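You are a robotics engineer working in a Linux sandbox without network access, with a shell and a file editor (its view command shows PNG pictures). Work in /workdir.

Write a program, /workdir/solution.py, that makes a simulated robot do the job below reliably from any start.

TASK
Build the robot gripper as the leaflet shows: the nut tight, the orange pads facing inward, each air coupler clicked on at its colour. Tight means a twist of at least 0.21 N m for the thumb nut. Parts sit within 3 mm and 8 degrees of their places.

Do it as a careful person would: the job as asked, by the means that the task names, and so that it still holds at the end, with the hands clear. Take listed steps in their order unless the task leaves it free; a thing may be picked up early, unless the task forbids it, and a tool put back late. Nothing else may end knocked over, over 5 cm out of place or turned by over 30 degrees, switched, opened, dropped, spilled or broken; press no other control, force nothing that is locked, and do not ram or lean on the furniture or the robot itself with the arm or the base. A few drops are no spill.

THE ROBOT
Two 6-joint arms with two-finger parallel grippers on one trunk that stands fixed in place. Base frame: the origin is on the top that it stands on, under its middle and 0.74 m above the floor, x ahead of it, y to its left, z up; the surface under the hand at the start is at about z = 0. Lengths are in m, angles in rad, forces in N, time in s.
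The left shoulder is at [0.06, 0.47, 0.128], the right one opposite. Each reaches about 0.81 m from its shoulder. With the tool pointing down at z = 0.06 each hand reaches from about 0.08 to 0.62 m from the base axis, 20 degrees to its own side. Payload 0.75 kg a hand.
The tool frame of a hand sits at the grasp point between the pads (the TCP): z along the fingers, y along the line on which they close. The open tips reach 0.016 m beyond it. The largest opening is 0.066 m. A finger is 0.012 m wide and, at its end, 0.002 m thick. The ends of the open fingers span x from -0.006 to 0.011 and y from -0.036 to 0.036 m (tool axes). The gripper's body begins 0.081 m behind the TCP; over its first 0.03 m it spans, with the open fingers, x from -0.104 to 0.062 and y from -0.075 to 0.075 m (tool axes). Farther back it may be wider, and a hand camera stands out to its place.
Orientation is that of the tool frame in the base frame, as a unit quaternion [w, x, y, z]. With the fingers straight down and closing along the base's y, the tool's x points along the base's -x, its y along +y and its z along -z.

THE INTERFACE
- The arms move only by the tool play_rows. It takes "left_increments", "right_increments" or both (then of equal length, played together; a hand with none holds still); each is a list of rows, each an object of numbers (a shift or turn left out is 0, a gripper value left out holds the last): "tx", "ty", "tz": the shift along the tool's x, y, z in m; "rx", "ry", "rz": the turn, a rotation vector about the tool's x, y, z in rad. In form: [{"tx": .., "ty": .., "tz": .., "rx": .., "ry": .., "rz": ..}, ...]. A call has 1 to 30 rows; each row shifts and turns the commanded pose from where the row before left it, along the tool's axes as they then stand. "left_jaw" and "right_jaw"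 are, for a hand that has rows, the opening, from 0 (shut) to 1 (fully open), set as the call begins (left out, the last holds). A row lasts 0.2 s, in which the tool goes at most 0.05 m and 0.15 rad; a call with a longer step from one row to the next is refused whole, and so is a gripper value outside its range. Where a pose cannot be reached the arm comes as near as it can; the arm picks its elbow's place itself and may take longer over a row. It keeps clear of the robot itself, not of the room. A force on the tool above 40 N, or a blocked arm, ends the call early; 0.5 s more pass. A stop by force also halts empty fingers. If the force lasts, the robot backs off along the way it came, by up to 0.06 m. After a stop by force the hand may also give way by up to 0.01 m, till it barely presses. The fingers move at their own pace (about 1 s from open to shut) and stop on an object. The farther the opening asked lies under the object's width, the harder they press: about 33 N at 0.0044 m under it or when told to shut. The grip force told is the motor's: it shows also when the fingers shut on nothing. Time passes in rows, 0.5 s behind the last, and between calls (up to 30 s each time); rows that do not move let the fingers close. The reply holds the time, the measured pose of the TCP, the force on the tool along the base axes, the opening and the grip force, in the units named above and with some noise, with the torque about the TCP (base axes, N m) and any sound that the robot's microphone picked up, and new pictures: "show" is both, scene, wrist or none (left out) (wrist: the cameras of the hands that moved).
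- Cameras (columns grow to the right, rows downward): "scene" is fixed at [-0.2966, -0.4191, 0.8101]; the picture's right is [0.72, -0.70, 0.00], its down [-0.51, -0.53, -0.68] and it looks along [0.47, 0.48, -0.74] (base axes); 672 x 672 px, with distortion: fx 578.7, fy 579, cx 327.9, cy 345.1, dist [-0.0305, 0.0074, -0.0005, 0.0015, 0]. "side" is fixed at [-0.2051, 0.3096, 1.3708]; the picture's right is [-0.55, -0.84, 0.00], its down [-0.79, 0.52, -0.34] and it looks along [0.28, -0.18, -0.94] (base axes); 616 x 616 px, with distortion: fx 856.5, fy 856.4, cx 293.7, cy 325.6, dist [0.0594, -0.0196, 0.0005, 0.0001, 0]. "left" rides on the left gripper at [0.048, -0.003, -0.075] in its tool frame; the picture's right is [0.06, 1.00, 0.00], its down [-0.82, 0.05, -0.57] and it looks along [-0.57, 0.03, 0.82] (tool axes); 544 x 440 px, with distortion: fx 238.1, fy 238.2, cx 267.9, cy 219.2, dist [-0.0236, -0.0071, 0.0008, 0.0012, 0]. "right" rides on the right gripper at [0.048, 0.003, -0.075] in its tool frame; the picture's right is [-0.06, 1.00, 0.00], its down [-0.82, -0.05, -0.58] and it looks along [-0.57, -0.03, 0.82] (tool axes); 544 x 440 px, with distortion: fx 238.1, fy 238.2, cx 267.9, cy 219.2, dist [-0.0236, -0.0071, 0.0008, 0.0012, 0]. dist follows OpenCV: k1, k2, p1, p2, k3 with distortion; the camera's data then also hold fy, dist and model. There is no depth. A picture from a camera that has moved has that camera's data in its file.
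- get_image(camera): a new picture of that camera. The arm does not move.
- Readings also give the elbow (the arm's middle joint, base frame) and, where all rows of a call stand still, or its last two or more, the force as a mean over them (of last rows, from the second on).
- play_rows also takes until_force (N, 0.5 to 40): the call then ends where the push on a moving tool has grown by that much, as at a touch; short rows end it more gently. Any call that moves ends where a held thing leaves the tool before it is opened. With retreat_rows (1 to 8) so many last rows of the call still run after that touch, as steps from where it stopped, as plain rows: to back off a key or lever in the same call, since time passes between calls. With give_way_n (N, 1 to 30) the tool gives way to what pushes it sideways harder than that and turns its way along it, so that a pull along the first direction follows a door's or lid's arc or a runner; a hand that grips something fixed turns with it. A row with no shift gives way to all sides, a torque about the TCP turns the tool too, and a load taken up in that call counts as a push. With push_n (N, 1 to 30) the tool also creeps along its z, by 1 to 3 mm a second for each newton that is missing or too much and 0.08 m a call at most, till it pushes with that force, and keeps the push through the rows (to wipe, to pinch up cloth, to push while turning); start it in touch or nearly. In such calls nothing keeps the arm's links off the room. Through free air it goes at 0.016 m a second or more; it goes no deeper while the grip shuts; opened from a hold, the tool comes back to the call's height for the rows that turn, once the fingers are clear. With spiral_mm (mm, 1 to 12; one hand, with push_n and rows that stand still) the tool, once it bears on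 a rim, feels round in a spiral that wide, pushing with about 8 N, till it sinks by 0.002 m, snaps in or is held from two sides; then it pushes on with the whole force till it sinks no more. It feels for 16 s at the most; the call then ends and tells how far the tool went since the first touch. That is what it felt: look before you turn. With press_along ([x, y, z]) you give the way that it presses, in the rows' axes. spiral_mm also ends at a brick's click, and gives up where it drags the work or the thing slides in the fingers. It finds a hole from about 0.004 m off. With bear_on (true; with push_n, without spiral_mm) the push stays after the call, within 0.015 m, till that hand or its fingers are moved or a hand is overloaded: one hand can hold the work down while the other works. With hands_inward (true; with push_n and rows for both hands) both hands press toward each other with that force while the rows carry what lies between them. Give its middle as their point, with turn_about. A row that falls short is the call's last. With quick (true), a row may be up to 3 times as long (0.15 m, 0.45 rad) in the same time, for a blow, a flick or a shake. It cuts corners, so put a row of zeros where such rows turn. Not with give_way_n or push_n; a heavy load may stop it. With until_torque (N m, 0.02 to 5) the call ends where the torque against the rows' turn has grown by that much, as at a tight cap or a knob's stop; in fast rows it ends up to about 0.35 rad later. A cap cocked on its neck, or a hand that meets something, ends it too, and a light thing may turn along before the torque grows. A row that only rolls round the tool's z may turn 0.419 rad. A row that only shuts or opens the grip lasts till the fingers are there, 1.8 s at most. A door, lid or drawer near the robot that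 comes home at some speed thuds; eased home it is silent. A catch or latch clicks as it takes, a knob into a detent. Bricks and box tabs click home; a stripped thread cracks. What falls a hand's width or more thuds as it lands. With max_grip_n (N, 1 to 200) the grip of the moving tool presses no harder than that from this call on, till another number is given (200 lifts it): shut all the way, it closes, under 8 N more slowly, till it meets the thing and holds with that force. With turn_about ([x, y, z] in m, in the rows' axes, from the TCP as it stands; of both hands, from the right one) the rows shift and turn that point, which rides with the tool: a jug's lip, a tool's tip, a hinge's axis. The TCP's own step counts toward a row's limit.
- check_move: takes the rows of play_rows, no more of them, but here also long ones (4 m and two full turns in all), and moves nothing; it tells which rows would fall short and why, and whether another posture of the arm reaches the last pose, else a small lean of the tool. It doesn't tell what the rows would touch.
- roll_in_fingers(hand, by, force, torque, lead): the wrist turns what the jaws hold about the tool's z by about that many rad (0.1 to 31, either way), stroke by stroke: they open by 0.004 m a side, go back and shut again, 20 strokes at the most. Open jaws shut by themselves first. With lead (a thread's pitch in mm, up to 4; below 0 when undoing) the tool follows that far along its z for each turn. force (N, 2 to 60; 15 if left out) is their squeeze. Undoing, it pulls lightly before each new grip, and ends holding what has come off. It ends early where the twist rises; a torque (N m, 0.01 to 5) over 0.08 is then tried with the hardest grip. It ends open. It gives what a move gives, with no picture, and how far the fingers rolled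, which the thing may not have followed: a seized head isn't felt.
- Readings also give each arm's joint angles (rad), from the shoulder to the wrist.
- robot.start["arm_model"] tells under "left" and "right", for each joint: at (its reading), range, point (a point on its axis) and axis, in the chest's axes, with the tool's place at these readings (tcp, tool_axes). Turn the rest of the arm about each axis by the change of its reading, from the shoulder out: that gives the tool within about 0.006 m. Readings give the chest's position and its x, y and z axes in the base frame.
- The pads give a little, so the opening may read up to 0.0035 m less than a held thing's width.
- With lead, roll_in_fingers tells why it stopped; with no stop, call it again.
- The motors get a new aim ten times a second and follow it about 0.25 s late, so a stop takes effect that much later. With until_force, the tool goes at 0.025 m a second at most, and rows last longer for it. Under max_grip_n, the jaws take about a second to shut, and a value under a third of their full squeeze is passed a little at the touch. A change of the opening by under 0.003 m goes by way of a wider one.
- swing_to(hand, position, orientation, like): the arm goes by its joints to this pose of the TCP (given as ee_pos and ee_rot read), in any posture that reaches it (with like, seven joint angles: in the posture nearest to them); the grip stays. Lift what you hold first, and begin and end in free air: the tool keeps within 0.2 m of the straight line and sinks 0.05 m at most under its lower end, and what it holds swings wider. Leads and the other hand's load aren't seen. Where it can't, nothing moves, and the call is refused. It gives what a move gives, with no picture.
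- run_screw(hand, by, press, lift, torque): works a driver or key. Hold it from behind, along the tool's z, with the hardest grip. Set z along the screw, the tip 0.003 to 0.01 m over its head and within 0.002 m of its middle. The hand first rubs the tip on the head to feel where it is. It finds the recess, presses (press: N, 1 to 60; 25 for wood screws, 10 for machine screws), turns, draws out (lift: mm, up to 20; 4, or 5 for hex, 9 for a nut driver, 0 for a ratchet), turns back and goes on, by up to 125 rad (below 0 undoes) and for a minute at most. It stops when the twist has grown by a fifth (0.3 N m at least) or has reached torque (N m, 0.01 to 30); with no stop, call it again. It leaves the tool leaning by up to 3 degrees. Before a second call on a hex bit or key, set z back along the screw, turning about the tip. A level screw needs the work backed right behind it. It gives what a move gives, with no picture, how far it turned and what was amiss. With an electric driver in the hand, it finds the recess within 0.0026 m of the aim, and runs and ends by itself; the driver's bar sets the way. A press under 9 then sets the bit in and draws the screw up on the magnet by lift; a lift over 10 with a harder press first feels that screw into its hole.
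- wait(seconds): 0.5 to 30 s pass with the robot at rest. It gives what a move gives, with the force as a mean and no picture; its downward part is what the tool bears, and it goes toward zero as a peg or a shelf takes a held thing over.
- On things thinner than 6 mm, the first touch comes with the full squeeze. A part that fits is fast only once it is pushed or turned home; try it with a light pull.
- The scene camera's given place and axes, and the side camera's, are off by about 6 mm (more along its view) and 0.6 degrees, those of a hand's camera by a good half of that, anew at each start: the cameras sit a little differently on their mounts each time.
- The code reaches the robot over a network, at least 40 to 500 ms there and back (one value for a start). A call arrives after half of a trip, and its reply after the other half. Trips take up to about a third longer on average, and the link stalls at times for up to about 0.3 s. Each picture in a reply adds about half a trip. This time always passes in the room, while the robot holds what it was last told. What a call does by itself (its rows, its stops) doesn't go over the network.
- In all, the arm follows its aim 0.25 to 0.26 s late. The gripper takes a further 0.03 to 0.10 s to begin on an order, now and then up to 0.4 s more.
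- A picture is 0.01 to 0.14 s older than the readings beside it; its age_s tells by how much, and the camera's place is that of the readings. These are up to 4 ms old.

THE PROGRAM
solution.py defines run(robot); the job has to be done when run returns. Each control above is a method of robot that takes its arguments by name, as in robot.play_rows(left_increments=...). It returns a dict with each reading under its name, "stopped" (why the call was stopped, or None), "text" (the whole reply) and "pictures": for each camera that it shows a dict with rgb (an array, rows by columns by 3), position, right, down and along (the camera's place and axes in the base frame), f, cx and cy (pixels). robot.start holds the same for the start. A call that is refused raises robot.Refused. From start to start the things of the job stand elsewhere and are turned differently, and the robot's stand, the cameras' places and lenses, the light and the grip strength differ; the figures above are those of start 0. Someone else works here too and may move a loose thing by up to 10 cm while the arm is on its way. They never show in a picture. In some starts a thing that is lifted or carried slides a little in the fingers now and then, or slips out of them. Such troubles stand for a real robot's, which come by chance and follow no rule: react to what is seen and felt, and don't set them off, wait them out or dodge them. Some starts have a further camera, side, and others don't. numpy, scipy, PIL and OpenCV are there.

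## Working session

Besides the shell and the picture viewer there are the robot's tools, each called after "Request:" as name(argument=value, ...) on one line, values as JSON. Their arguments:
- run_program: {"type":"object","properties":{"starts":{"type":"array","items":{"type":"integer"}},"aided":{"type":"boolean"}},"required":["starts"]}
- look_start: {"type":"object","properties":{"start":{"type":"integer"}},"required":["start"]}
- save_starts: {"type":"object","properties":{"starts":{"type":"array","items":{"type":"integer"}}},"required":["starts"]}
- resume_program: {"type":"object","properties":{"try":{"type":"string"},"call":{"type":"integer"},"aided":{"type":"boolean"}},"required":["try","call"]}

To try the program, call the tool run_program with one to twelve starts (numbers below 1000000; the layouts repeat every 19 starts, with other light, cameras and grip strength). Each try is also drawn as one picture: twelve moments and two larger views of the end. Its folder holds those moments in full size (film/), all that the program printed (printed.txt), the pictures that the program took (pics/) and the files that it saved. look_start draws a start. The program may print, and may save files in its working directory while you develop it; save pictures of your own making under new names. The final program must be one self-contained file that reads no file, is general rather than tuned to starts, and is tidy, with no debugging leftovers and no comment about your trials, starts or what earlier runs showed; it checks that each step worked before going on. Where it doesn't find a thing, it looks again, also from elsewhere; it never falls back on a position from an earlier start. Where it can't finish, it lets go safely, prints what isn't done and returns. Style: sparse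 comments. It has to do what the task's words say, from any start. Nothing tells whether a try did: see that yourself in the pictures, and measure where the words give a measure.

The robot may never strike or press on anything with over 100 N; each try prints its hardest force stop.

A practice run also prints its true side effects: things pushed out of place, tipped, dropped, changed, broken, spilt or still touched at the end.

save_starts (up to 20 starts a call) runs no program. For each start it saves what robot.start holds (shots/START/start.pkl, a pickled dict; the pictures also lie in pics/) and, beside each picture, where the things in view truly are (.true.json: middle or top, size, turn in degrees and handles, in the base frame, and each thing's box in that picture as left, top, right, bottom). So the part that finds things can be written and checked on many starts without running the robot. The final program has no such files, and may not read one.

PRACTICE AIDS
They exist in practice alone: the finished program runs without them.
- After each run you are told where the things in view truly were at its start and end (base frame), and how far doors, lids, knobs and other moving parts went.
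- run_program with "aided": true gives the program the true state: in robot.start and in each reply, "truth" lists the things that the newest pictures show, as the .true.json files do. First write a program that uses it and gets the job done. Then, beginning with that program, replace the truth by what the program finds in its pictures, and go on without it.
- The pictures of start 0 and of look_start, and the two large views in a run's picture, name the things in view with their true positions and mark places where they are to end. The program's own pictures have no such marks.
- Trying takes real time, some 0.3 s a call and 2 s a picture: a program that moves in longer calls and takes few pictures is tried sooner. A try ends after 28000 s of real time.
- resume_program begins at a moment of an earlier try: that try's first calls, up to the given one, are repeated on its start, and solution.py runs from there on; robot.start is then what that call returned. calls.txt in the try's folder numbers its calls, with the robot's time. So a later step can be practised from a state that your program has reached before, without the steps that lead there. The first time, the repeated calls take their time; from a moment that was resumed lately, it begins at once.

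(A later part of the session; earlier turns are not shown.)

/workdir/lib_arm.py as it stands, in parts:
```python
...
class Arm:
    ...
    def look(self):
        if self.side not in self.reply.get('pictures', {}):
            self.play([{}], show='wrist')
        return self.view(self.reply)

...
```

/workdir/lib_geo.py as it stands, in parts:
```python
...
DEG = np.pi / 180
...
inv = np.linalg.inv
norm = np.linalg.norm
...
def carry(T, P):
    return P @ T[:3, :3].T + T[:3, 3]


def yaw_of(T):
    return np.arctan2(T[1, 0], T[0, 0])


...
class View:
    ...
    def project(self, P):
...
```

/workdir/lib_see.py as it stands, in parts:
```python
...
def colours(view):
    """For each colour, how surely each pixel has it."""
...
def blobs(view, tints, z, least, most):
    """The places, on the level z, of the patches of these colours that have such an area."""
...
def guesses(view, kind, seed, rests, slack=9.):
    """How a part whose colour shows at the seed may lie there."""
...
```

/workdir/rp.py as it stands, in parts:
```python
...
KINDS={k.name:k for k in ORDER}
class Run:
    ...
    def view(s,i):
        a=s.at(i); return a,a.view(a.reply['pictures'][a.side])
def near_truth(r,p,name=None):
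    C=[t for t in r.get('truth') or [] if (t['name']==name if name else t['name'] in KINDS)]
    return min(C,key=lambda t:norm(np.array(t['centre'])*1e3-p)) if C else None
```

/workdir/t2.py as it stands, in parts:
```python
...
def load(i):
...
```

```bash
cd /workdir && cat lib_arm.py lib_cal.py lib_dev.py
```

```text
from lib_geo import *
JOINTS = [0, 1, 3, 4, 5, 6]
TIP = 15.5
FULL_OPENING = 66.
SLACK = np.array([5, 5, 7, 15, 15, 40]) * 1e-4
# Outline of one finger as the hand's camera sees it: tool x, depth behind the pad, tool z.
FINGER_OUTLINE = np.array([[[8.7, 2.24, 14.5], [13.6, 13.3, -10.5]],
                           [[-1., 0., TIP], [7., 0., TIP]],
                           [[-2., .13, 13.5], [-16.4, 4.15, -25.5]]])


def both_fingers(P, opening):
    return [P * [1, s, 1] + [0, s * opening / 2, 0] for s in (-1, 1)]


def finger_edges(opening):
    rows = []
    for lines in both_fingers(FINGER_OUTLINE, opening):
        for (a, b), n in zip(lines, (14, 8, 20)):
            rows += [[p, (b - a) / norm(b - a), UP] for p in np.linspace(a, b, n)]
    return np.array(rows)


def hand_points(opening):
    """Points on the fingers' surface, and on the rest of the hand, in the tool frame."""
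    wedge = [[x, t, TIP - d] for d in (0, 4, 8, 13, 19, 26, 34, 42)
             for x in np.linspace(-2.5 - .37 * d, 8.5 + .2 * d, 4) for t in (.1 * d, 2 + .44 * d)]
    root = [[x, t, z] for x in (-28, -5, 18) for t in (5, 25, 42) for z in (-35, -60)]
    housing = [[x, y, z] for x in (-110, -70, 35, 68) for y in (-28, 28) for z in (-75, -135)]
    housing += [[x, y, z] for x in (-35, 35) for y in (-78, 78) for z in (-78, -115)]
    housing += [[x, y, -210] for x in (-45, 45) for y in (-45, 45)]
    return (np.concatenate(both_fingers(np.array(wedge), opening)),
            np.concatenate(both_fingers(np.array(root, float), opening) + [housing]))


class Arm:
    """One arm. Its poses are true ones: the joint readings plus calibrated offsets."""

    def __init__(self, robot, side):
        self.robot, self.side = robot, side
        start = robot.start
        model = start['arm_model'][side]
        chest = pose(np.array(start['chest position']) * 1e3, proper(np.array(start['chest axes']).T))
        self.zero, self.limits = np.array(model['at'])[JOINTS], np.array(model['range'])[JOINTS]
        axes = np.array(model['axis'])[JOINTS] @ chest[:3, :3].T
        self.axes = axes / norm(axes, axis=1, keepdims=True)
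        self.points = carry(chest, np.array(model['point'])[JOINTS] * 1e3)
        self.rest = chest @ pose(np.array(model['tcp']) * 1e3, proper(np.array(model['tool_axes']).T))
        self.shoulder, self.sense = self.points[1], np.sign(self.axes[5] @ self.rest[:3, 2])
        self.wrist = carry(inv(self.rest), self.points[4])
        self.span = norm(self.points[2] - self.shoulder) + norm(self.points[4] - self.points[2])
        self.offsets, self.bias, self.lead = np.zeros(6), np.zeros(6), np.full(6, 0.9)
        self.take(start)
        self.aim, self.synced = self.q.copy(), False
        self.mount = self.nominal_mount = inv(self.fk(self.q)) @ View(start['pictures'][side]).T

    def chain(self, q):
        T, axes, points = np.eye(4), [], []
        for a, p, turn in zip(self.axes, self.points, q - self.zero):
            axes.append(T[:3, :3] @ a)
            points.append(carry(T, p))
            R = rot(a * turn)
            T = T @ pose(p - R @ p, R)
        return T @ self.rest, np.array(axes), np.array(points)

    def fk(self, q):
        return self.chain(q)[0]

    def jacobian(self, q):
        T, axes, points = self.chain(q)
        return T, np.c_[np.cross(axes, T[:3, 3] - points), axes].T

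    def stretch(self, T):
        return norm(carry(T, self.wrist) - self.shoulder) / self.span

    def solve(self, T, near=None):
        """Joint readings at which the tool truly stands at T, or None."""
        if self.stretch(T) > 0.997:
            return None
        if near is None:
            q = np.array([0., 0.3, 1.3, 0., 1.6, 0.])
            here, there = self.chain(q)[2][4] - self.shoulder, carry(T, self.wrist) - self.shoulder
            q[0] = self.axes[0, 2] * wrap(np.arctan2(there[1], there[0]) - np.arctan2(here[1], here[0]))
            q[5] = self.sense * yaw_of(inv(self.fk(q)) @ T)
        else:
            q = near + self.offsets
        weight = np.r_[[2e-3] * 3, 1, 1, 1]
        for _ in range(30):
            F, J = self.jacobian(q)
            miss = weight * np.r_[T[:3, 3] - F[:3, 3], rotvec(T[:3, :3] @ F[:3, :3].T)]
            if np.abs(miss).max() < 2e-5:
                q = q - self.offsets
                q[5] = wrap(q[5]) if near is None else q[5]
                return q if self.room(q) > 0.02 else None
            J = J * weight[:, None]
            step = np.linalg.solve(J.T @ J + 1e-6 * np.eye(6), J.T @ miss)
            q = q + step * min(1, 0.4 / np.abs(step).max())
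        return None

    def room(self, q):
        return np.minimum(q - self.limits[:, 0], self.limits[:, 1] - q).min()

    def softness(self, q):
        """How far each joint sags from its aim, and how far its friction holds it back."""
        T, axes, points = self.chain(q)
        load = np.zeros(3)
        for centre, weight in ((points[2], 5.9e-3), (points[4], 8.8e-3), (carry(T, UP * -110), 8.8e-3)):
            load -= np.cross(axes[:3], centre - points[:3])[:, 2] * weight
        sag = np.array([0, 2.14 * load[1], 1.77 * load[2], 0, 0, 0])
        friction = np.array([5.5, 1.5 + 1.25 * abs(load[1]), 9.5, 2.5, 2.5, 6.5])
        return sag * 1e-3, friction * 1e-3

    def readings(self, reply):
        q = np.array(reply[self.side + '_joint angles'])[JOINTS]
        T, J = self.jacobian(q)
        return q + np.linalg.pinv(J[:3]) @ (np.array(reply[self.side + '_ee_pos']) * 1e3 - T[:3, 3])

    def take(self, reply):
        self.reply, self.q, self.opening = reply, self.readings(reply), reply[self.side + '_width'] * 1e3

    @property
    def tool(self):
        return self.fk(self.q + self.offsets)

    def aim_for(self, q, way):
        """The aim that brings joints moving that way to q; those of way 0 are left slack there."""
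        sag, friction = self.softness(q)
        return q - sag + friction * (self.bias + way * self.lead)

    def learn(self, start, way):
        miss = (self.aim - self.aim_for(self.q, way)) / self.softness(self.q)[1]
        miss = 0.1 * np.clip(miss, -1, 1) * ((self.q - start) * way > 2e-3)
        self.bias, self.lead = self.bias + miss, np.clip(self.lead + miss * way, 0.2, 2.5)

    def call(self, control, **arguments):
        try:
            self.take(getattr(self.robot, control)(**arguments))
        except self.robot.Refused as refusal:
            raise Trouble(f'{control} was refused: {refusal}')
        self.synced = self.synced and not self.reply['stopped']

    def swing(self, q):
        """Goes by the joints to the readings q."""
        start, way = self.q, np.sign(q - self.q) * (np.abs(q - self.q) > SLACK)
        aim = self.aim_for(q, way)
        T = self.fk(aim)
        x, y, z, w = Rotation.from_matrix(T[:3, :3]).as_quat().tolist()
        try:
            self.call('swing_to', hand=self.side, position=(T[:3, 3] / 1e3).tolist(), orientation=[w, x, y, z],
                      like=np.insert(aim, 2, 0.).tolist())
        except Trouble:
            if np.abs(q - start).max() < 0.5:
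                raise
            note('swing split')
            self.swing((start + q) / 2)
            return self.swing(q)
        self.aim, self.synced = aim, not self.reply['stopped']
        if not self.synced:
            raise Trouble('the arm was stopped')
        self.learn(start, way)

    def play(self, rows, opening=None, **options):
        options[self.side + '_increments'] = rows
        if opening is not None:
            options[self.side + '_jaw'] = float(np.clip(opening / FULL_OPENING, 0, 1))
        self.call('play_rows', **options)

    def glide(self, path, touching=False, **options):
        """Moves through joint readings."""
        if not self.synced:
            self.swing(self.q)
        start, anchor, aim, way, rows = self.q, self.q, self.aim, np.zeros(6), []
        for q in path:
            moving = np.abs(q - anchor) > SLACK
            way, anchor = np.where(moving, np.sign(q - anchor), way), np.where(moving, q, anchor)
            before, aim = self.fk(aim), self.aim_for(q, way)
            step = untwist(inv(before) @ self.fk(aim)) / [1e3, 1e3, 1e3, 1, 1, 1]
            rows.append(dict(zip(('tx', 'ty', 'tz', 'rx', 'ry', 'rz'), step.tolist())))
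        self.play(rows + [{}], **options)
        self.aim = aim
        if not touching:
            if self.reply['stopped']:
                raise Trouble('the arm was stopped')
            self.learn(start, way)

    def line(self, T, pace=15., **options):
        """Moves straight to T, by at most pace mm a row."""
        here, path = self.tool, [self.q]
        shift, turn = T[:3, 3] - here[:3, 3], rotvec(here[:3, :3].T @ T[:3, :3])
        n = int(min(28, max(norm(shift) / pace, norm(turn) / 0.08) + 1))
        for u in np.arange(1, n + 1) / n:
            path.append(self.solve(pose(here[:3, 3] + u * shift, here[:3, :3] @ rot(u * turn)), path[-1]))
            if path[-1] is None:
                raise Trouble('out of reach')
        self.glide(path[1:], **options)

    def levers(self, point):
        """Where a point of the tool is, and how base, shoulder and elbow move it."""
        T, axes, points = self.chain(self.q + self.offsets)
        p = carry(T, point)
        return p, np.cross(axes[:3], p - points[:3]).T

    def line_up(self, point, target, above, tolerance):
        """Brings a point of the tool to where the shoulder alone would lower it on the target."""
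        for count in range(12):
            p, J = self.levers(point)
            step = np.linalg.solve(J, target - p)
            step *= np.abs(step) * norm(J[:2], axis=0) > tolerance * (1 + count / 12)
            rise = target[2] + above - p[2] - J[2, 2] * step[2]
            step[1] = rise / J[2, 1] if abs(rise) > 1 else 0
            if not step.any():
                break
            self.glide([self.q + np.r_[step, 0, 0, 0]])

    def dip(self, point, depth):
        step = np.array([0, -depth / self.levers(point)[1][2, 1], 0, 0, 0, 0])
        self.glide([self.q + u * step for u in np.linspace(.2, 1, 5)], touching=True)

    def relax(self):
        self.glide([self.q], touching=True)

    def roll(self, angle, pace, **options):
        rows = int(abs(angle) / pace) + 1
        self.play([{'rz': angle / rows}] * rows, **options)
        self.aim = self.aim + np.r_[0, 0, 0, 0, 0, self.sense * angle]

    def rolled(self):
        return self.sense * self.q[5]

    def roll_torque(self):
        return abs(self.tool[:3, 2] @ self.reply[self.side + '_torque'])

    def feel(self):
        """Presses down and feels round for the way in."""
        self.relax()
        self.play([{}] * 3, push_n=10, spiral_mm=3, press_along=(-self.tool[2, :3]).tolist())
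        note('   felt', self.reply['text'].split('\n')[-1][-150:], self.reply['stopped'])
        self.synced = False

    def grip(self, opening, **options):
        self.play([{}], opening, **options)

    def look(self):
        if self.side not in self.reply.get('pictures', {}):
            self.play([{}], show='wrist')
        return self.view(self.reply)

    def view(self, reply):
        """The hand's picture in a reply, with its true pose and the fingers masked out."""
        view = View(reply['pictures'][self.side])
        view.T = self.fk(self.readings(reply) + self.offsets) @ self.mount
        outline = np.array([[8.7, 0, TIP], [8.7, 2.2, TIP], [17.6, 22, -30], [19, 70, -32], [-30, 90, -62],
                            [-31, 8, -64], [-16.4, 4.1, -25.5], [-1.7, 0, TIP]])
        for corners in both_fingers(outline, reply[self.side + '_width'] * 1e3):
            P = carry(inv(self.mount), corners)
            uv = P[:, :2] / P[:, 2:] * view.K.diagonal()[:2] + view.K[:2, 2]
            cv2.fillPoly(view.covered, [uv.round().astype(np.int32)], 1)
        view.covered = cv2.dilate(view.covered, np.ones((7, 7), np.uint8))
        return view
from lib_arm import *
from lib_see import *


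class Sighting:
    """A shape's pose in a hand's camera, with its uncertainty."""

    def __init__(self, arm, T, information):
        self.arm, self.q, self.T = arm, arm.q, T
        floor = np.diag([.35 ** 2] * 3 + [.003 ** 2] * 3)
        self.whiten = np.linalg.cholesky(inv(inv(information + 1e-6 * np.eye(6)) + floor)).T

    def miss(self, T):
        return self.whiten @ untwist(inv(self.T) @ T)


def sight_fingers(arm, view):
    T = inv(arm.mount) @ pose(UP * TIP)
    edges = finger_edges(arm.opening)
    edges[:, 0, 2] -= TIP
    x, seen, share = fit(view, lambda v: T @ twist(v), None, np.zeros(6), prior(5, 5, 5, .01, .01, .01),
                         (14, 10) + MEDIUM, edges=edges)
    return [Sighting(arm, T @ twist(x), seen)] if share > 0.6 else []


def sight_body(arm, view, body):
    if body is None:
        return []
    T = inv(view.T) @ body @ pose(UP * TOP)
    x, seen, share = fit(view, lambda v: T @ twist(v) @ pose(UP * -TOP), BODY, np.zeros(6),
                         prior(15, 15, 15, .06, .06, .1), COARSE)
    note('sight', arm.side, share, x[:3], x[3:] / DEG)
    return [Sighting(arm, T @ twist(x), seen)] if share > 0.6 else []


class Calibration:
    """Finds the arms' joint offsets, the camera mounts and the body's pose from sightings."""

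    def __init__(self, arms, body):
        self.arms, self.rough, self.of_body, self.of_fingers = arms, body, [], []
        self.scale = np.r_[([.03] * 6 + [4] * 3 + [.008] * 3) * len(arms), 40, 40, .2]
        self.z, self.error = np.zeros(len(self.scale)), np.inf

    def adopt(self, z):
        v = z * self.scale
        for i, arm in enumerate(self.arms):
            arm.offsets, arm.mount = v[12 * i:12 * i + 6], arm.nominal_mount @ twist(v[12 * i + 6:12 * i + 12])
        return self.rough @ flat(*v[-3:])

    def misses(self, z):
        top = self.adopt(z) @ pose(UP * TOP)
        return np.concatenate([s.miss(inv(s.arm.fk(s.q + s.arm.offsets) @ s.arm.mount) @ top) for s in self.of_body]
                              + [0.5 * s.miss(inv(s.arm.mount) @ pose(UP * TIP)) for s in self.of_fingers])

    def solve(self):
        z, unit = self.z, np.eye(len(self.z))
        for tolerance in (30, 5):
            r = self.misses(z)
            J = np.stack([(self.misses(z + 1e-4 * e) - r) / 1e-4 for e in unit], 1)
            step, weight = z * 0, r * 0 + 1
            for _ in range(8):
                step = -np.linalg.solve((J.T * weight) @ J + unit, (J.T * weight) @ r + z)
                weight = np.repeat(1 / (1 + (norm((r + J @ step).reshape(-1, 6), axis=1) / tolerance) ** 2), 6)
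            z = z + step
        self.z, self.error = z, np.sqrt(np.mean(self.misses(z) ** 2))
        return self.adopt(z)
from lib_job import *
import pickle as _pk, time as _tm, traceback as _tb
np.set_printoptions(suppress=True, linewidth=200, precision=2)
_NOTES, _SHOWN, _LOG = [], [], []
def note(*a):
    _NOTES.append('%d ' % (len(_LOG) - 1) + ' '.join('%.2f' % v if isinstance(v, float) else str(v) for v in a).replace('\n', ' | '))
def show(view, T, shape, blockers=()):
    _SHOWN.append((len(_LOG) - 1, view.project(carry(T, visible(view, T, shape, blockers)[:, 0])).astype(np.float32)))
class Logged:
    def __init__(s, robot): s._r = robot; s.start = robot.start; s.Refused = robot.Refused; _LOG.append(('start', {}, s._slim(robot.start))); s.t0 = _tm.time()
    def _slim(s, r):
        r = dict(r); r['pictures'] = {k: dict(p, rgb=cv2.imencode('.png', p['rgb'])[1]) for k, p in r.get('pictures', {}).items()}; return r
    def save(s):
        _pk.dump(_LOG, open('log.pkl', 'wb')); _pk.dump(_SHOWN, open('shown.pkl', 'wb')); open('notes.txt', 'w').write('\n'.join(_NOTES) + '\n'); print('real s', round(_tm.time() - s.t0))
    def __getattr__(s, name):
        f = getattr(s._r, name)
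        def g(**k):
            try: r = f(**k)
            except s.Refused as e:
                _LOG.append((name, k, {'refused': str(e)})); raise
            _LOG.append((name, k, s._slim(r))); return r
        return g
def true_pose(t):
    return flat(t['centre'][0] * 1e3, t['centre'][1] * 1e3, (t['yaw'] - (90 if 'body' in t['name'] else 0)) * DEG)
def truth_of(reply, part):
    things = reply.get('truth') or []
    B = [true_pose(t) for t in things if 'body' in t['name']]
    C = [t for t in things if t['name'] == part.kind.name]
    if not B or not C: return ''
    out = []
    for t in C:
        p = carry(inv(B[0]), np.array(t['centre']) * 1e3)
        if norm(p[:2] - part.T[:2, 3]) < 25: out.append('T(r %.1f a %.0f foot %.0f yaw %.0f tilt %s)' % (norm(p[:2]), np.arctan2(p[1], p[0]) / DEG % 360, t['foot_top_z'][0] * 1e3, (t['yaw'] - yaw_of(B[0]) / DEG) % 360, t['tilt']))
    return ' '.join(out) + ' B%s' % np.r_[B[0][:2, 3], yaw_of(B[0]) / DEG].round()
def true_hold(load):
    arm = load.arm
    C = [t for t in arm.reply.get('truth') or [] if t['name'] == load.kind.name]
    if not C: return ''
    t = min(C, key=lambda t: norm(np.array(t['centre']) * 1e3 - arm.tool[:3, 3]))
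    c = np.array([-2.5 if load.kind is FINGER else 0, 0, load.kind.shape.height / 2])
    return '%s t%d' % ((carry(inv(arm.tool), np.array(t['centre']) * 1e3) - carry(load.hold, c)).round(1), t['tilt'])
def stock(job, near):
    return ' '.join('%s(%d,%d%s)%.2f' % (p.kind.name.split()[-1 if 'air' not in p.kind.name else 0], *p.middle[:2], '' if p.upright else ',t%d' % round(np.arccos(p.T[2, 2].clip(-1, 1)) / DEG), p.score) for p in job.scene.loose if near is None or norm(p.middle - near) < 70)
def error(job, seat):
    return '%s %s' % ((untwist(inv(seat) @ inv(job.scene.body) @ job.active.tool @ job.load.hold) * [1, 1, 1, 1 / DEG, 1 / DEG, 1 / DEG]).round(1), job.active.reply[job.active.side + '_contact_force'])
def run(robot):
    robot = Logged(robot)
    try:
        job = Job(robot)
        try: job.work()
        except Trouble as t: note('GAVE UP', t); print('gave up', t)
        job.finish()
    except Exception:
        note(_tb.format_exc()); print(_tb.format_exc()[-600:])
    robot.save()
```

```bash
cd /workdir && cat lib_geo.py lib_parts.py; cat rp.py sv.py rep.sh ed.py
```

```text
import cv2
import numpy as np
from scipy.spatial.transform import Rotation

# Lengths are in mm and angles in rad, except where the robot is addressed.
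DEG = np.pi / 180
UP = np.array([0., 0., 1.])
DOWN = np.diag([-1., 1., -1.])
inv = np.linalg.inv
norm = np.linalg.norm


class Trouble(Exception):
    """A step didn't go as planned."""


def proper(R):
    return Rotation.from_matrix(R).as_matrix()


def rot(v):
    return cv2.Rodrigues(np.array(v, float))[0]


def rotvec(R):
    return Rotation.from_matrix(R).as_rotvec()


def pose(p=(0, 0, 0), R=None):
    T = np.eye(4)
    T[:3, 3] = p
    if R is not None:
        T[:3, :3] = R
    return T


def flat(x=0., y=0., yaw=0., z=0.):
    return pose((x, y, z), rot(UP * yaw))


def twist(x):
    return pose(x[:3], rot(x[3:6]))


def untwist(T):
    return np.r_[T[:3, 3], rotvec(T[:3, :3])]


def about(point, x):
    return pose(point) @ twist(x) @ pose(-np.array(point, float))


def raised(T, height):
    return pose(UP * height) @ T


def carry(T, P):
    return P @ T[:3, :3].T + T[:3, 3]


def yaw_of(T):
    return np.arctan2(T[1, 0], T[0, 0])


def wrap(a):
    return (a + np.pi) % (2 * np.pi) - np.pi


class Box:
    def __init__(self, x, y, z, colour, yaw=0.):
        self.lo, self.hi = np.array([x, y, z], float).T
        self.colour, self.R = colour, rot(UP * yaw)

    def depth(self, P):
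        Q = P @ self.R
        return np.minimum(Q - self.lo, self.hi + UP * (0 if self.colour else 20) - Q).min(-1)

    def edges(self, step):
        out = []
        for i, t in enumerate(np.eye(3)):
            j, k = (i + 1) % 3, (i + 2) % 3
            n = max(2, int((self.hi[i] - self.lo[i]) / step))
            along = np.linspace(self.lo[i], self.hi[i], n + 2)[1:-1]
            for u in (self.lo[j], self.hi[j]):
                for v in (self.lo[k], self.hi[k]):
                    p = np.zeros((n, 3))
                    p[:, i], p[:, j], p[:, k] = along, u, v
                    out.append(np.stack([p, p * 0 + t, p * 0 + np.eye(3)[j]], 1) @ self.R.T)
        return np.concatenate(out)


class Cylinder:
    def __init__(self, r, z, colour, at=(0., 0.), taper=0.):
        self.r, self.z, self.colour, self.at, self.taper = r, z, colour, np.array(at[:2], float), taper

    def radius(self, z):
        return self.r - self.taper * (z - self.z[0]) / (self.z[1] - self.z[0])

    def depth(self, P):
        z, top = P[..., 2], self.z[1] + (0 if self.colour else 20)
        radial = self.radius(z) - np.hypot(P[..., 0] - self.at[0], P[..., 1] - self.at[1])
        return np.minimum(radial, np.minimum(z - self.z[0], top - z))

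    def edges(self, step):
        n = max(16, int(2 * np.pi * self.r / step))
        a = (np.arange(n) + .5) * 2 * np.pi / n
        out = np.stack([np.cos(a), np.sin(a), 0 * a], 1)
        return np.concatenate([np.stack([out * self.radius(z) + np.r_[self.at, z], np.cross(UP, out), out], 1)
                               for z in self.z])

    def outline(self, eye, step):
        d = eye[:2] - self.at
        if norm(d) < 1.5 * self.r:
            return np.zeros((0, 3, 3))
        n = max(2, int((self.z[1] - self.z[0]) / step / 2))
        rows = []
        for side in (-1, 1):
            a = np.arctan2(d[1], d[0]) + side * np.arccos(self.r / norm(d))
            out = np.array([np.cos(a), np.sin(a), 0])
            rows += [[out * self.radius(z) + np.r_[self.at, z], UP, out] for z in np.linspace(*self.z, n + 2)[1:-1]]
        return np.array(rows)


class Shape:
    """Solids laid over one another in order; one of colour 0 is a hollow, open at the top."""

    def __init__(self, solids, step=1.3):
        self.solids, self.step = solids, step
        E = np.concatenate([s.edges(step) for s in solids])
        a, b = 0.05 * E[:, 2], 0.05 * np.cross(E[:, 1], E[:, 2])
        near = np.stack([self.colour(E[:, 0] + i * a + j * b) for i in (-1, 1) for j in (-1, 1)], 1)
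        filled = (near > 0).sum(1)
        two_tone = (filled == 2) & (near.sum(1) != 2 * near.max(1))
        E = E[(filled == 1) | two_tone]
        self.corners = E[np.unique(E[:, :2].reshape(-1, 6).round(2), axis=0, return_index=True)[1]]
        self.radius = norm(E[:, 0, :2], axis=1).max()
        self.height = E[:, 0, 2].max()
        r = np.arange(-self.radius, self.radius + 1, 0.75 * step)
        P = np.stack(np.meshgrid(r, r, np.arange(0.3, self.height, 0.75 * step)), -1).reshape(-1, 3)
        depth = self.depth(P)
        self.skin = P[(depth > 0) & (depth < step)]
        self.tints = self.colour(self.skin)
        slope = np.stack([self.depth(self.skin - e) - self.depth(self.skin + e) for e in np.eye(3) * .6], 1)
        self.outward = slope / (norm(slope, axis=1, keepdims=True) + 1e-9)

    def colour(self, P):
        c = np.zeros(P.shape[:-1], int)
        for s in self.solids:
            c[s.depth(P) > 0] = s.colour
        return c

    def depth(self, P):
        d = np.full(P.shape[:-1], -1e3)
        for s in self.solids:
            d = np.maximum(d, s.depth(P)) if s.colour else np.minimum(d, -s.depth(P))
        return d

    def edges(self, eye):
        out = [self.corners]
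        for s in self.solids:
            if isinstance(s, Cylinder) and s.colour and s.z[1] - s.z[0] > 4:
                E = s.outline(eye, self.step)
                out.append(E[(self.depth(E[:, 0] + 0.1 * E[:, 2]) < 0) & (self.depth(E[:, 0] - 0.1 * E[:, 2]) > 0)])
        return np.concatenate(out)


SIGHT = np.cumsum(np.linspace(0.5, 3.0, 48))


def hidden(P, eye, blockers):
    """Which points P have a blocker (pose, shape, margin) between them and the eye."""
    d = eye - P
    length = norm(d, axis=1, keepdims=True)
    Q = P[:, None] + np.minimum(SIGHT, length)[..., None] * (d / length)[:, None]
    out = np.zeros(len(P), bool)
    for T, shape, margin in blockers:
        L = carry(inv(T), Q)
        close = (np.hypot(L[..., 0], L[..., 1]) < shape.radius + 3) & (L[..., 2] < shape.height + 3)
        hit = np.zeros(close.shape, bool)
        hit[close] = shape.depth(L[close]) > -margin
        out |= hit.any(1)
    return out


class View:
    def __init__(self, pic):
        self.height, self.width = pic['rgb'].shape[:2]
        self.K = np.array([[pic['f'], 0, pic['cx']], [0, pic.get('fy', pic['f']), pic['cy']], [0, 0, 1.]])
        self.dist = np.array(pic.get('dist', np.zeros(5)), float)
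        axes = np.stack([pic['right'], pic['down'], pic['along']], 1)
        self.T = pose(np.array(pic['position']) * 1e3, proper(axes))
        self.covered = np.zeros((self.height, self.width), np.uint8)
        self.img = cv2.GaussianBlur(pic['rgb'].astype(np.float32), (0, 0), 0.7)

    def project(self, P):
        z = np.maximum(P[..., 2], 1.)
        x, y = P[..., 0] / z, P[..., 1] / z
        k1, k2, p1, p2, k3 = self.dist
        r2 = np.minimum(x * x + y * y, 3.)
        g = 1 + r2 * (k1 + r2 * (k2 + r2 * k3))
        u = x * g + 2 * p1 * x * y + p2 * (r2 + 2 * x * x)
        v = y * g + p1 * (r2 + 2 * y * y) + 2 * p2 * x * y
        return np.stack([u, v], -1) * self.K.diagonal()[:2] + self.K[:2, 2]

    def rays(self, uv):
        n = cv2.undistortPoints(np.array(uv, float).reshape(-1, 1, 2), self.K, self.dist).reshape(-1, 2)
        return np.c_[n, np.ones(len(n))]

    def within(self, uv, border=3):
        return ((uv > border) & (uv < np.array([self.width, self.height]) - 1 - border)).all(-1)

    def sample(self, uv, img=None):
        uv = np.clip(uv, -1e3, 1e4).astype(np.float32)
        return cv2.remap(self.img if img is None else img, uv[..., 0], uv[..., 1], cv2.INTER_LINEAR,
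                         borderMode=cv2.BORDER_REPLICATE)

    def shows(self, P):
        uv = self.project(P)
        u, v = np.clip(uv + .5, 0, [self.width - 1, self.height - 1]).astype(int).T
        return self.within(uv) & (P[..., 2] > 10) & (self.covered[v, u] == 0).T

    def cover(self, P):
        """Masks out what points, given in the camera's frame, hide."""
        mask = np.zeros_like(self.covered)
        cv2.fillConvexPoly(mask, cv2.convexHull(self.project(P).round().astype(np.int32)), 1)
        self.covered |= cv2.dilate(mask, np.ones((5, 5), np.uint8))

    def normals(self, T, E):
        uv = self.project(carry(T, E[:, 0]))
        t = self.project(carry(T, E[:, 0] + 0.1 * E[:, 1])) - uv
        t /= norm(t, axis=1, keepdims=True) + 1e-9
        return uv, t, np.c_[t[:, 1], -t[:, 0]]

    def snap(self, T, E, reach):
        """For each model edge point, the nearby picture edge: place, normal and weight."""
        uv, t, n = self.normals(T, E)
        d = np.arange(-reach - 1, reach + 1.01, 0.5)
        grid = uv[:, None] + d[None, :, None] * n[:, None]
        profile = sum(self.sample(grid + k * t[:, None]) for k in (-1.3, 0, 1.3)) / 3
        g, d = norm(profile[:, 2:] - profile[:, :-2], axis=2), d[1:-1]
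        peak = (g[:, 1:-1] >= g[:, 2:]) & (g[:, 1:-1] > g[:, :-2])
        worth = np.where(peak, np.sqrt(g[:, 1:-1]) * np.exp(-(d[1:-1] / reach) ** 2 * 0.7), 0)
        i, k = worth.argmax(1) + 1, np.arange(len(E))
        a, b, c = g[k, i - 1], g[k, i], g[k, i + 1]
        shift = d[i] + 0.25 * np.clip((a - c) / np.minimum(a - 2 * b + c, -1e-6), -1, 1)
        good = (worth.max(1) > 0) & self.within(uv)
        return uv + shift[:, None] * n, n, np.where(good, b * b / (b * b + 64), 0)


COARSE = (20, 14, 9, 6, 4, 2.5, 2)
MEDIUM = COARSE[2:]


def prior(*sigmas):
    return np.diag(1 / np.array(sigmas, float) ** 2)


def fit(view, place, shape, x, information, reaches, blockers=(), edges=None):
    """Fits parameters x of place(x), a shape's pose in the camera, to the picture's edges.

    information: inverse covariance of the prior, which lies at x = 0.
    Returns x, the picture's own information on it, and the share of edges that were met.
    """
    x = np.array(x, float)
    seen, share, E = np.zeros((len(x), len(x))), 0., None
    for count, reach in enumerate(reaches):
        T = place(x)
        if count % 2 == 0:
            E = visible(view, T, shape, blockers) if edges is None else edges
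        if len(E) < 8:
            return x, seen * 0, 0.
        target, n, weight = view.snap(T, E, reach)

        def miss(v):
            return ((view.project(carry(place(v), E[:, 0])) - target) * n).sum(1)

        scale = max(0.45, 0.22 * reach)
        J = np.stack([(miss(x + 1e-5 * e) - miss(x)) / 1e-5 for e in np.eye(len(x))], 1)
        for _ in range(5):
            r = miss(x)
            w = weight / (1 + (r / scale) ** 2) / (2 * scale) ** 2
            seen = (J.T * w) @ J
            x = x - np.linalg.solve(seen + information, (J.T * w) @ r + information @ x)
        share = float(np.mean(weight * np.exp(-miss(x) ** 2 / 2)))
    return x, seen, share


def visible(view, T, shape, blockers):
    eye = inv(T)[:3, 3]
    E = shape.edges(eye)
    P = carry(T, E[:, 0])
    keep = view.shows(P)
    E, P = E[keep], P[keep]
    return E[~hidden(P, np.zeros(3), [(T, shape, -0.12)] + list(blockers))]
from lib_geo import *
WOOD, STEEL, BRASS, BRONZE, BLUE, RED, ORANGE, YELLOW, BLACK, SHEEN, MIRROR = range(11)
TOP = 50.
STUD = 75.5
PORT = 47.1
POST = 7.3
PITCH = 1.25


def around(radius, degrees, z=0.):
    return flat(yaw=degrees * DEG) @ flat(radius, z=z)


def body_shape():
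    solids = [Cylinder(62, (5, TOP), STEEL)]
    solids += [Box((0, 55), (-10.4, 10.4), (TOP - 12, TOP), 0, a * DEG) for a in (60, 180, 300)]
    solids += [Cylinder(18.3, (TOP - 28, TOP), 0), Cylinder(6.1, (TOP - 20, TOP), 0, (PORT, 0)),
               Cylinder(3.8, (TOP - 28, STUD), STEEL)]
    for angle, colour in ((120, RED), (240, BLUE)):
        at = around(PORT, angle)[:2, 3]
        solids += [Cylinder(12.4, (TOP - 1, TOP), colour, at), Cylinder(3.8, (TOP - .5, TOP + 10.7), BRASS, at)]
    return Shape(solids, 2.2)


def coupler_shape(colour):
    return Shape([Cylinder(7.55, (.9, 17), STEEL), Cylinder(8.05, (15.8, 27), colour), Cylinder(3, (15, 27), 0)], 1.)


class Kind:
    """A sort of part. Its frame has z up from its foot and, if it has sides, x outward once fitted.

    waist: where the pads take it; widths: its width there, closing along its y and its x;
    seats: its places in the body's frame; gate: the height of its foot at which it must be in line;
    falls: the turns (degrees about its x and y) in which it may lie when toppled;
    short: how far above its seat it is let go.
    """

    def __init__(self, name, shape, waist, widths, seats, gate, falls, short=0.):
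        self.name, self.shape, self.waist, self.widths = name, shape, np.array(waist, float), widths
        self.seats, self.gate, self.short, self.round = seats, gate, short, len(widths) == 1
        self.tints = [BLACK, ORANGE] if ORANGE in shape.tints else [shape.tints[shape.skin[:, 2].argmax()]]
        marked = shape.skin[np.isin(shape.tints, self.tints)]
        self.mark, self.middle = marked.mean(0), shape.skin.mean(0)
        self.area = np.sort(np.ptp(marked, axis=0))[1:].prod() * 0.8
        self.span = norm(shape.skin - self.mark, axis=1).max()
        self.falls = [self.lying(rot(np.r_[turn, 0] * DEG)) for turn in falls]

    def lying(self, R):
        """Its pose on the table when turned by R, with its middle over the origin."""
        low = (self.shape.corners[:, 0] @ R[2]).min() if R[2, 2] < .99 else 0
        return pose(-np.r_[(R @ self.middle)[:2], low], R)


BODY = body_shape()
PISTON = Kind('piston', Shape([Cylinder(17.45, (0, 12.5), STEEL), Cylinder(17.45, (4.7, 8), BLACK),
                               Cylinder(8.45, (12, 26.4), STEEL), Cylinder(5.1, (-1, 26.4), 0)]),
              (0, 0, 24), [17.6], [flat(z=TOP - 28)], STUD, [(0, 90), (0, 122), (0, 180)])
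RING = Kind('bronze ring', Shape([Cylinder(18.2, (0, 13), BRONZE, taper=1.4), Cylinder(10.6, (-1, 13), 0)]),
            (0, 0, 11.5), [35.6], [flat(z=TOP - 13.7)], TOP, [(0, 90)], short=7.)
SLIDE = Kind('jaw slide', Shape([Box((-17.5, 17.5), (-9.45, 9.45), (0, 12.1), STEEL),
                                 Box((POST - 5.25, POST + 5.25), (-5.2, 5.2), (11, 25.7), STEEL)]),
             (POST, 0, 19.5), [11, 11], [around(36.5, a, TOP - 12) for a in (60, 180, 300)], TOP,
             [(90, 0), (-90, 0), (0, 90), (0, -90), (0, 110), (0, -145)])
COVER = Kind('round cover', Shape([Cylinder(27.8, (1.5, 9.7), BLUE), Cylinder(5.15, (-1, 9.7), 0)]),
             (0, 0, 7.5), [56], [flat(z=TOP)], STUD, [])
NUT = Kind('thumb nut', Shape([Cylinder(7.5, (0, 7), BRASS), Cylinder(14.5, (5.5, 17), BRASS, taper=1.15),
                               Cylinder(4.95, (-1, 17), 0)]),
           (0, 0, 11.5), [28], [flat(z=TOP + 10)], STUD, [(0, 90), (0, 180)], short=7.5)
FINGER = Kind('gripper finger', Shape([Box((-9.75, 9.75), (-9.8, 9.8), (0, 21.6), BLACK),
                                       Box((-9.2, 1.4), (-9.8, 9.8), (21, 52.5), BLACK),
                                       Box((-14.8, -9.2), (-9.8, 9.8), (34.4, 52.5), ORANGE)]),
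              (-5, 0, 41.5), [20, 17], [around(36.5 + POST, a, TOP) for a in (60, 180, 300)], TOP + 14,
              [(90, 0), (-90, 0), (0, -82), (0, 105), (0, 180)])
COUPLERS = [
    Kind(name + ' air coupler', coupler_shape(colour), (0, 0, 20.5), [16], [around(PORT, angle, TOP)], TOP + 10.7,
         [(0, 90), (0, 180)]) for name, colour, angle in (('red', RED, 120), ('blue', BLUE, 240))]
SENSOR = Kind('jaw sensor', Shape([Cylinder(5.7, (1, 31), STEEL), Cylinder(5.95, (30.3, 42), YELLOW)], 1.),
              (0, 0, 33.5), [12], [around(PORT, 0, TOP - 20)], TOP, [(0, 90), (0, 180)])
ORDER = [PISTON, RING, SLIDE, SLIDE, SLIDE, COVER, NUT, FINGER, FINGER, FINGER, *COUPLERS, SENSOR]


class Part:
    def __init__(self, kind, T, score=0.):
        self.kind, self.T, self.score = kind, T, score
        self.middle, self.upright = carry(T, kind.middle), T[2, 2] > .95
"""replay helpers"""
import pickle,re,sys
exec(open('/workdir/solution.py').read())
KINDS={k.name:k for k in ORDER}
class Run:
    def __init__(s,run):
        s.name=run; s.L=pickle.load(open(f'/workdir/runs/{run}/log.pkl','rb')); s.notes=open(f'/workdir/runs/{run}/notes.txt').read().split('\n')
        S=s.reply(0)
        class R: start=S
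        s.robot=R; s.arms=[Arm(R,h) for h in ('left','right')]; s.arm=dict(zip(('left','right'),s.arms))
        cal=[n for n in s.notes if ' CAL ' in n]
        if cal: s.z=np.array(eval(cal[0].split(' CAL ')[1])); Calibration(s.arms,np.eye(4)).adopt(s.z)
    def reply(s,i):
        r=dict(s.L[i][2]); r['pictures']={k:dict(p,rgb=cv2.imdecode(p['rgb'],1)) for k,p in r.get('pictures',{}).items()}; return r
    def side(s,i):
        n,k,r=s.L[i]; return k.get('hand') or ('left' if 'left_increments' in k else 'right' if 'right_increments' in k else None)
    def at(s,i,pics=True):
        a=s.arm[s.side(i)]; a.take(s.reply(i) if pics else s.L[i][2]); return a
    def view(s,i):
        a=s.at(i); return a,a.view(a.reply['pictures'][a.side])
def near_truth(r,p,name=None):
    C=[t for t in r.get('truth') or [] if (t['name']==name if name else t['name'] in KINDS)]
    return min(C,key=lambda t:norm(np.array(t['centre'])*1e3-p)) if C else None
"""sv.py run [-f] [-n] idx...: pictures of these calls with the fits drawn"""
import sys,pickle
from dev import *
run=sys.argv[1]; full='-f' in sys.argv; nod='-n' in sys.argv
L=pickle.load(open(f'runs/{run}/log.pkl','rb')); SH=pickle.load(open(f'runs/{run}/shown.pkl','rb')); ims=[]; lab=[]
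for a in sys.argv[2:]:
    if a[0]=='-': continue
    i=int(a)
    while not L[i][2].get('pictures'): i-=1
    for cam,p in L[i][2]['pictures'].items():
        k=1 if full else 2
        im=cv2.resize(cv2.imdecode(p['rgb'],1)[...,::-1],None,fx=k,fy=k,interpolation=cv2.INTER_CUBIC); im=(255*(im/255.)**.7).astype(np.uint8)
        for n,(j,uv) in enumerate([s for s in SH if s[0]==i] if not nod else []): dots(im,uv,k,[(0,255,0),(255,0,255),(0,255,255),(255,255,0)][n%4],10)
        ims.append(im if full else im[130:500,330:740]); lab.append(str(i))
mont(ims,'v/a.png',3 if full else 4,1,lab)
for d in runs/$1_start*; do echo "== ${d#runs/}"; awk '/ PART /{p=$3" "$4} /TROUBLE|UNSURE|DOUBT|press|snug|split|no view|GAVE|Error/{print p": "$0}' $d/notes.txt | sed 's/; the commanded pose.*//; s/ None$//' | cut -c1-${2:-150} | awk '{k=$1$2$4$5$6$7$8} c[k]++<3'; done
def sub(f,a,b):
    s=open(f).read(); assert s.count(a)==1,(f,s.count(a),a[:60]); open(f,'w').write(s.replace(a,b))
def cut(f,a,b,new):
    s=open(f).read(); i=s.index(a); j=s.index(b,i) if b else len(s); open(f,'w').write(s[:i]+new+s[j:])
```

```bash
cd /workdir && awk '$1>=480 && $1<=530' runs/013_start5/notes.txt | grep -v SURVEY | cut -c1-200 | head -30; echo; awk '$1>=195 && $1<=256' runs/013_start12/notes.txt | grep -v SURVEY | cut -c1-200 | head -30; python3 sv.py 013_start5 -f 485 486 528
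```

```text
480   body 0.79 [-0.24  0.13  0.48]
480  DONE 0.65 [-0.43 -0.03  0.75] T(r 47.0 a 239 foot 50 yaw 123 tilt 0) B[203.  58.   7.]
480 PART jaw sensor left 3.02 0.00 False 779.40
486 STOCK 1 True 
486 TROUBLE it is no longer there None
523 BODY 0.87 [198.92  57.7   -0.78   7.21]
523 STOCK 16 False sensor(166,-35)1.54
523 PART jaw sensor left 3.02 0.00 False 912.50
528 STOCK 1 True 
528 TROUBLE it is no longer there None

195 STOCK 1 False slide(263,247)1.66
196   seen 1.66 [-0.26  0.47 -0.11] 0.52 [ 0.27  0.43 -0.12 -0.    0.    0.01]
201   grip 11.20 [ 0.81  0.69 -0.01]
201   held 0.51 px 0.00 [ 2.8 -2.2  0.7] t0 11.20
202   held 0.49 px 1.00 [ 4.3 -1.6 -1.5] t0 11.20
205   held 0.57 px 1.25 [-0.3  4.4 -0.8] t1 11.20
211 STOCK 1 False slide(281,50)1.57
211 PART jaw slide right 2.18 0.00 False 276.20
215 STOCK 1 True slide(282,50,t145)1.42
215 TROUBLE it is no longer there None
251 BODY 0.85 [355.45 -69.63  -0.41  88.33]
251 STOCK 16 False finger(214,-357)1.71 cover(409,227)1.68 slide(280,49)1.68 blue(152,-65)1.67 red(265,-200)1.67 finger(172,-240)1.67 sensor(406,-354)1.64 finger(184,-172)1.60 nut(314,145)1.60
251 PART jaw slide right 2.12 0.00 False 380.70
255 STOCK 1 True slide(279,48)1.43
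255 TROUBLE it is no longer there None
```

View /workdir/v/a.png

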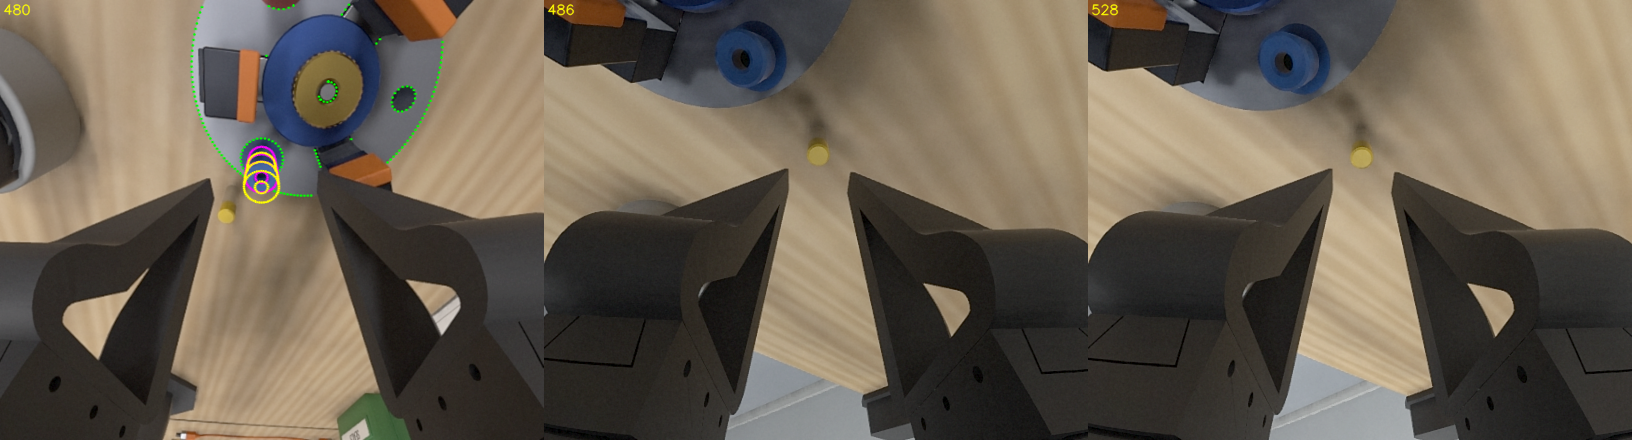

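```bash
cd /workdir && cat > u1.py <<'E'
from rp import *
import rp
def at(run,i,kindname,p):
    R=Run(run); a=R.at(i); v=a.view(a.reply); k=KINDS[kindname]
    t=near_truth(a.reply,np.array(p),kindname); c=np.array(t['centre'])*1e3
    print(run,i,'truth',c.round(),t['yaw'],t['tilt'])
    uv=v.project(carry(inv(v.T),np.r_[c[:2],k.shape.height])).astype(int)
    r,g,b=np.log(v.img+4).transpose(2,0,1); look=np.dstack([r-g,b-g,g])
    print('uv',uv,'look',look[uv[1],uv[0]],'col',colours(v)[:,uv[1],uv[0]].round(2))
    print('blobs',[s.round() for s in blobs(v,k.tints,k.mark[2],.05*k.area,5*k.area) if norm(s[:2]-c[:2])<40], k.area)
    for tp in (False,True):
        for seed in blobs(v,k.tints,k.mark[2],.2*k.area,2.5*k.area):
            if norm(seed[:2]-c[:2])<40:
                for g in guesses(v,k,seed,[np.eye(4)]+(k.falls if tp else [])): print(tp,g.middle.round(1),round(yaw_of(g.T)/DEG),round(g.T[2,2],2),round(g.score,2))
at('013_start5',486,'jaw sensor',(166,-35,20))
at('013_start12',215,'jaw slide',(280,50,10))
at('013_start12',255,'jaw slide',(280,50,10))
E
python3 u1.py; python3 sv.py 013_start12 -f -n 211 215 255
```

```text
013_start5 486 truth [169. -35.  21.] -34.0 0
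uv [276 149] look [ 0.16 -0.83  4.8 ] col [0.  0.  0.7 0.  0.  0.  0.  0.3 0.  0. ]
blobs [array([168., -34.,  36.])] 88.2
013_start12 215 truth [279.  52.  13.] 30.0 0
uv [274 125] look [-0.01  0.02  4.71] col [0.   0.97 0.   0.   0.01 0.   0.   0.   0.02 0.99]
blobs [array([279.,  49.,   8.])] 692.0550000000011
False [280.2  51.3   8.2] 37 1.0 1.4
False [279.   48.2   8.3] -151 1.0 1.42
True [280.2  51.3   8.2] 37 1.0 1.4
True [279.   48.2   8.3] -151 1.0 1.42
True [276.1  48.9   9.5] -141 0.0 0.97
True [279.9  49.6   9.6] 60 -0.0 0.84
True [275.9  47.9   9.4] -163 0.0 1.02
True [280.3  49.2   9.4] -4 -0.0 0.89
True [280.   49.7   9.4] 35 0.0 0.93
True [280.1  48.3  16.2] 96 -0.0 1.07
True [273.3  44.6  16.2] 128 -0.0 1.12
True [270.7  43.7  16.3] -92 0.0 0.86
True [273.5  46.7  18.8] 24 -0.0 1.24
True [279.3  49.1  18.8] 72 0.0 1.11
True [275.8  40.3  16.6] -42 -0.34 1.06
True [268.   49.6  16.6] 115 -0.34 1.0
True [277.4  46.8  16.6] -154 -0.34 1.2
True [277.5  47.3  13.9] -150 -0.82 1.31
True [282.5  50.1  13.9] 29 -0.82 1.42
013_start12 255 truth [279.  52.  13.] 30.0 0
uv [277 128] look [0.01 0.01 4.73] col [0.   0.98 0.   0.   0.   0.   0.   0.   0.01 0.99]
blobs [array([278.,  49.,   8.])] 692.0550000000011
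False [280.4  51.1   8.2] 36 1.0 1.39
False [279.6  48.7   8.2] -150 1.0 1.43
True [280.4  51.1   8.2] 36 1.0 1.39
True [279.6  48.7   8.2] -150 1.0 1.43
True [276.3  48.7   9.5] -141 0.0 0.99
True [280.2  49.5   9.6] 60 0.0 0.86
True [277.3  47.2   9.3] -160 0.0 1.07
True [279.6  49.6   9.3] 35 0.0 0.94
True [280.7  47.1   9.3] 3 0.0 0.92
True [279.9  47.9  16.3] 127 0.0 1.07
True [273.   44.7  16.2] 124 -0.0 1.13
True [270.6  42.9  16.3] -79 0.0 0.88
True [273.4  46.7  18.8] 36 -0.0 1.27
True [278.5  49.   18.8] 87 0.0 1.09
True [275.1  41.   16.5] -41 -0.34 1.08
True [270.9  48.5  16.6] 83 -0.34 1.01
True [271.6  43.4  16.6] -152 -0.34 0.99
True [277.1  47.4  13.9] -149 -0.82 1.27
True [282.4  50.   13.9] 29 -0.82 1.4
```

View /workdir/v/a.png

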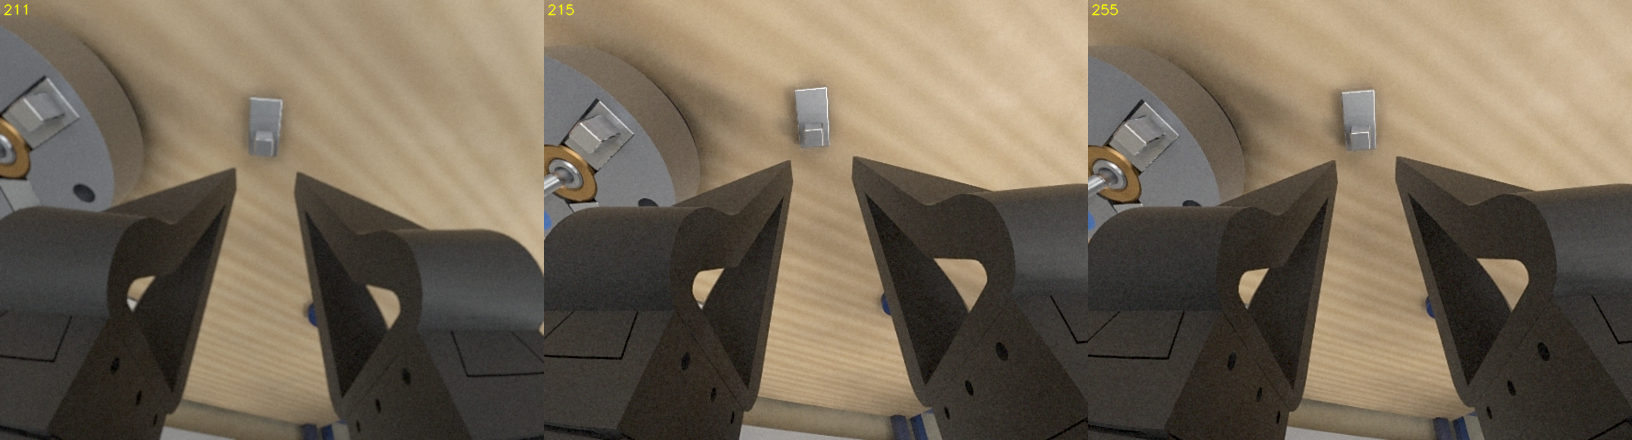

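```bash
cd /workdir && cat > u2.py <<'E'
from rp import *
import glob,os
for d in sorted(glob.glob('runs/01[0-9]_start*')):
    run=os.path.basename(d)
    if not os.path.exists(d+'/notes.txt'): continue
    N=open(d+'/notes.txt').read().split('\n')
    idx=[int(n.split()[0]) for n in N if 'TROUBLE it slipped' in n]
    if not idx: continue
    L=pickle.load(open(d+'/log.pkl','rb'))
    for i in idx:
        n,k,r=L[i]; side=k.get('hand') or ('left' if 'left_increments' in k else 'right')
        part=[x for x in N if ' PART ' in x and int(x.split()[0])<i][-1]
        j=i
        while not (L[j][1].get(side+'_jaw')==0): j-=1
        print(run,i,' '.join(part.split()[2:4]),n,'grip at',j,'dt %.1f'%(r['time_s']-L[j][2]['time_s']),'z',[round(L[m][2][side+'_ee_pos'][2]*1e3) for m in range(j,i+1)],r.get('heard'),(r['stopped'] or '')[:60])
E
python3 u2.py
```

```text
013_start1 137 piston left swing_to grip at 135 dt 3.3 z [33, 52, 183] thud 
013_start18 148 jaw slide play_rows grip at 147 dt 1.9 z [31, 52] None 
013_start18 246 jaw slide swing_to grip at 244 dt 4.3 z [31, 49, 231] None 
013_start4 73 piston left swing_to grip at 70 dt 4.7 z [37, 57, 152, 125] thud 
```

```bash
cd /workdir && sh rep.sh 013 110 | grep -E "==|TROUBLE"; grep -c "slid?" runs/013_start*/notes.txt | tr '\n' ' '
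```

```text
== 013_start1
: 64 TROUBLE preparing the sightings of the body do not agree
piston left: 137 TROUBLE it slipped out of the fingers
== 013_start12
jaw slide: 215 TROUBLE it is no longer there
jaw slide: 255 TROUBLE it is no longer there
jaw slide: 295 TROUBLE it is no longer there
== 013_start13
== 013_start15
bronze ring: 169 TROUBLE it does not go in
jaw slide: 363 TROUBLE it does not go in
jaw slide: 450 TROUBLE it is no longer there
jaw slide: 500 TROUBLE this hand cannot reach the seat
== 013_start16
== 013_start18
jaw slide: 148 TROUBLE it slipped out of the fingers
jaw slide: 246 TROUBLE it slipped out of the fingers
round cover: 371 TROUBLE the arm was stopped stopped (left hand): the held thing left the tool
== 013_start2
== 013_start4
piston left: 73 TROUBLE it slipped out of the fingers
jaw slide: 236 TROUBLE it does not go in
== 013_start5
jaw sensor: 486 TROUBLE it is no longer there
jaw sensor: 528 TROUBLE it is no longer there
jaw sensor: 570 TROUBLE it is no longer there
== 013_start7
bronze ring: 123 TROUBLE the arm was stopped stopped (left hand): the held thing left the tool
== 013_start8
: 62 TROUBLE preparing the sightings of the body do not agree
gripper finger: 511 TROUBLE it is no longer there
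== 013_start9
jaw slide: 115 TROUBLE it is no longer there
runs/013_start1/notes.txt:5 runs/013_start12/notes.txt:1 runs/013_start13/notes.txt:3 runs/013_start15/notes.txt:13 runs/013_start16/notes.txt:2 runs/013_start18/notes.txt:2 runs/013_start2/notes.txt:5 runs/013_start4/notes.txt:4 runs/013_start5/notes.txt:1 runs/013_start7/notes.txt:5 runs/013_start8/notes.txt:4 runs/013_start9/notes.txt:8 
```

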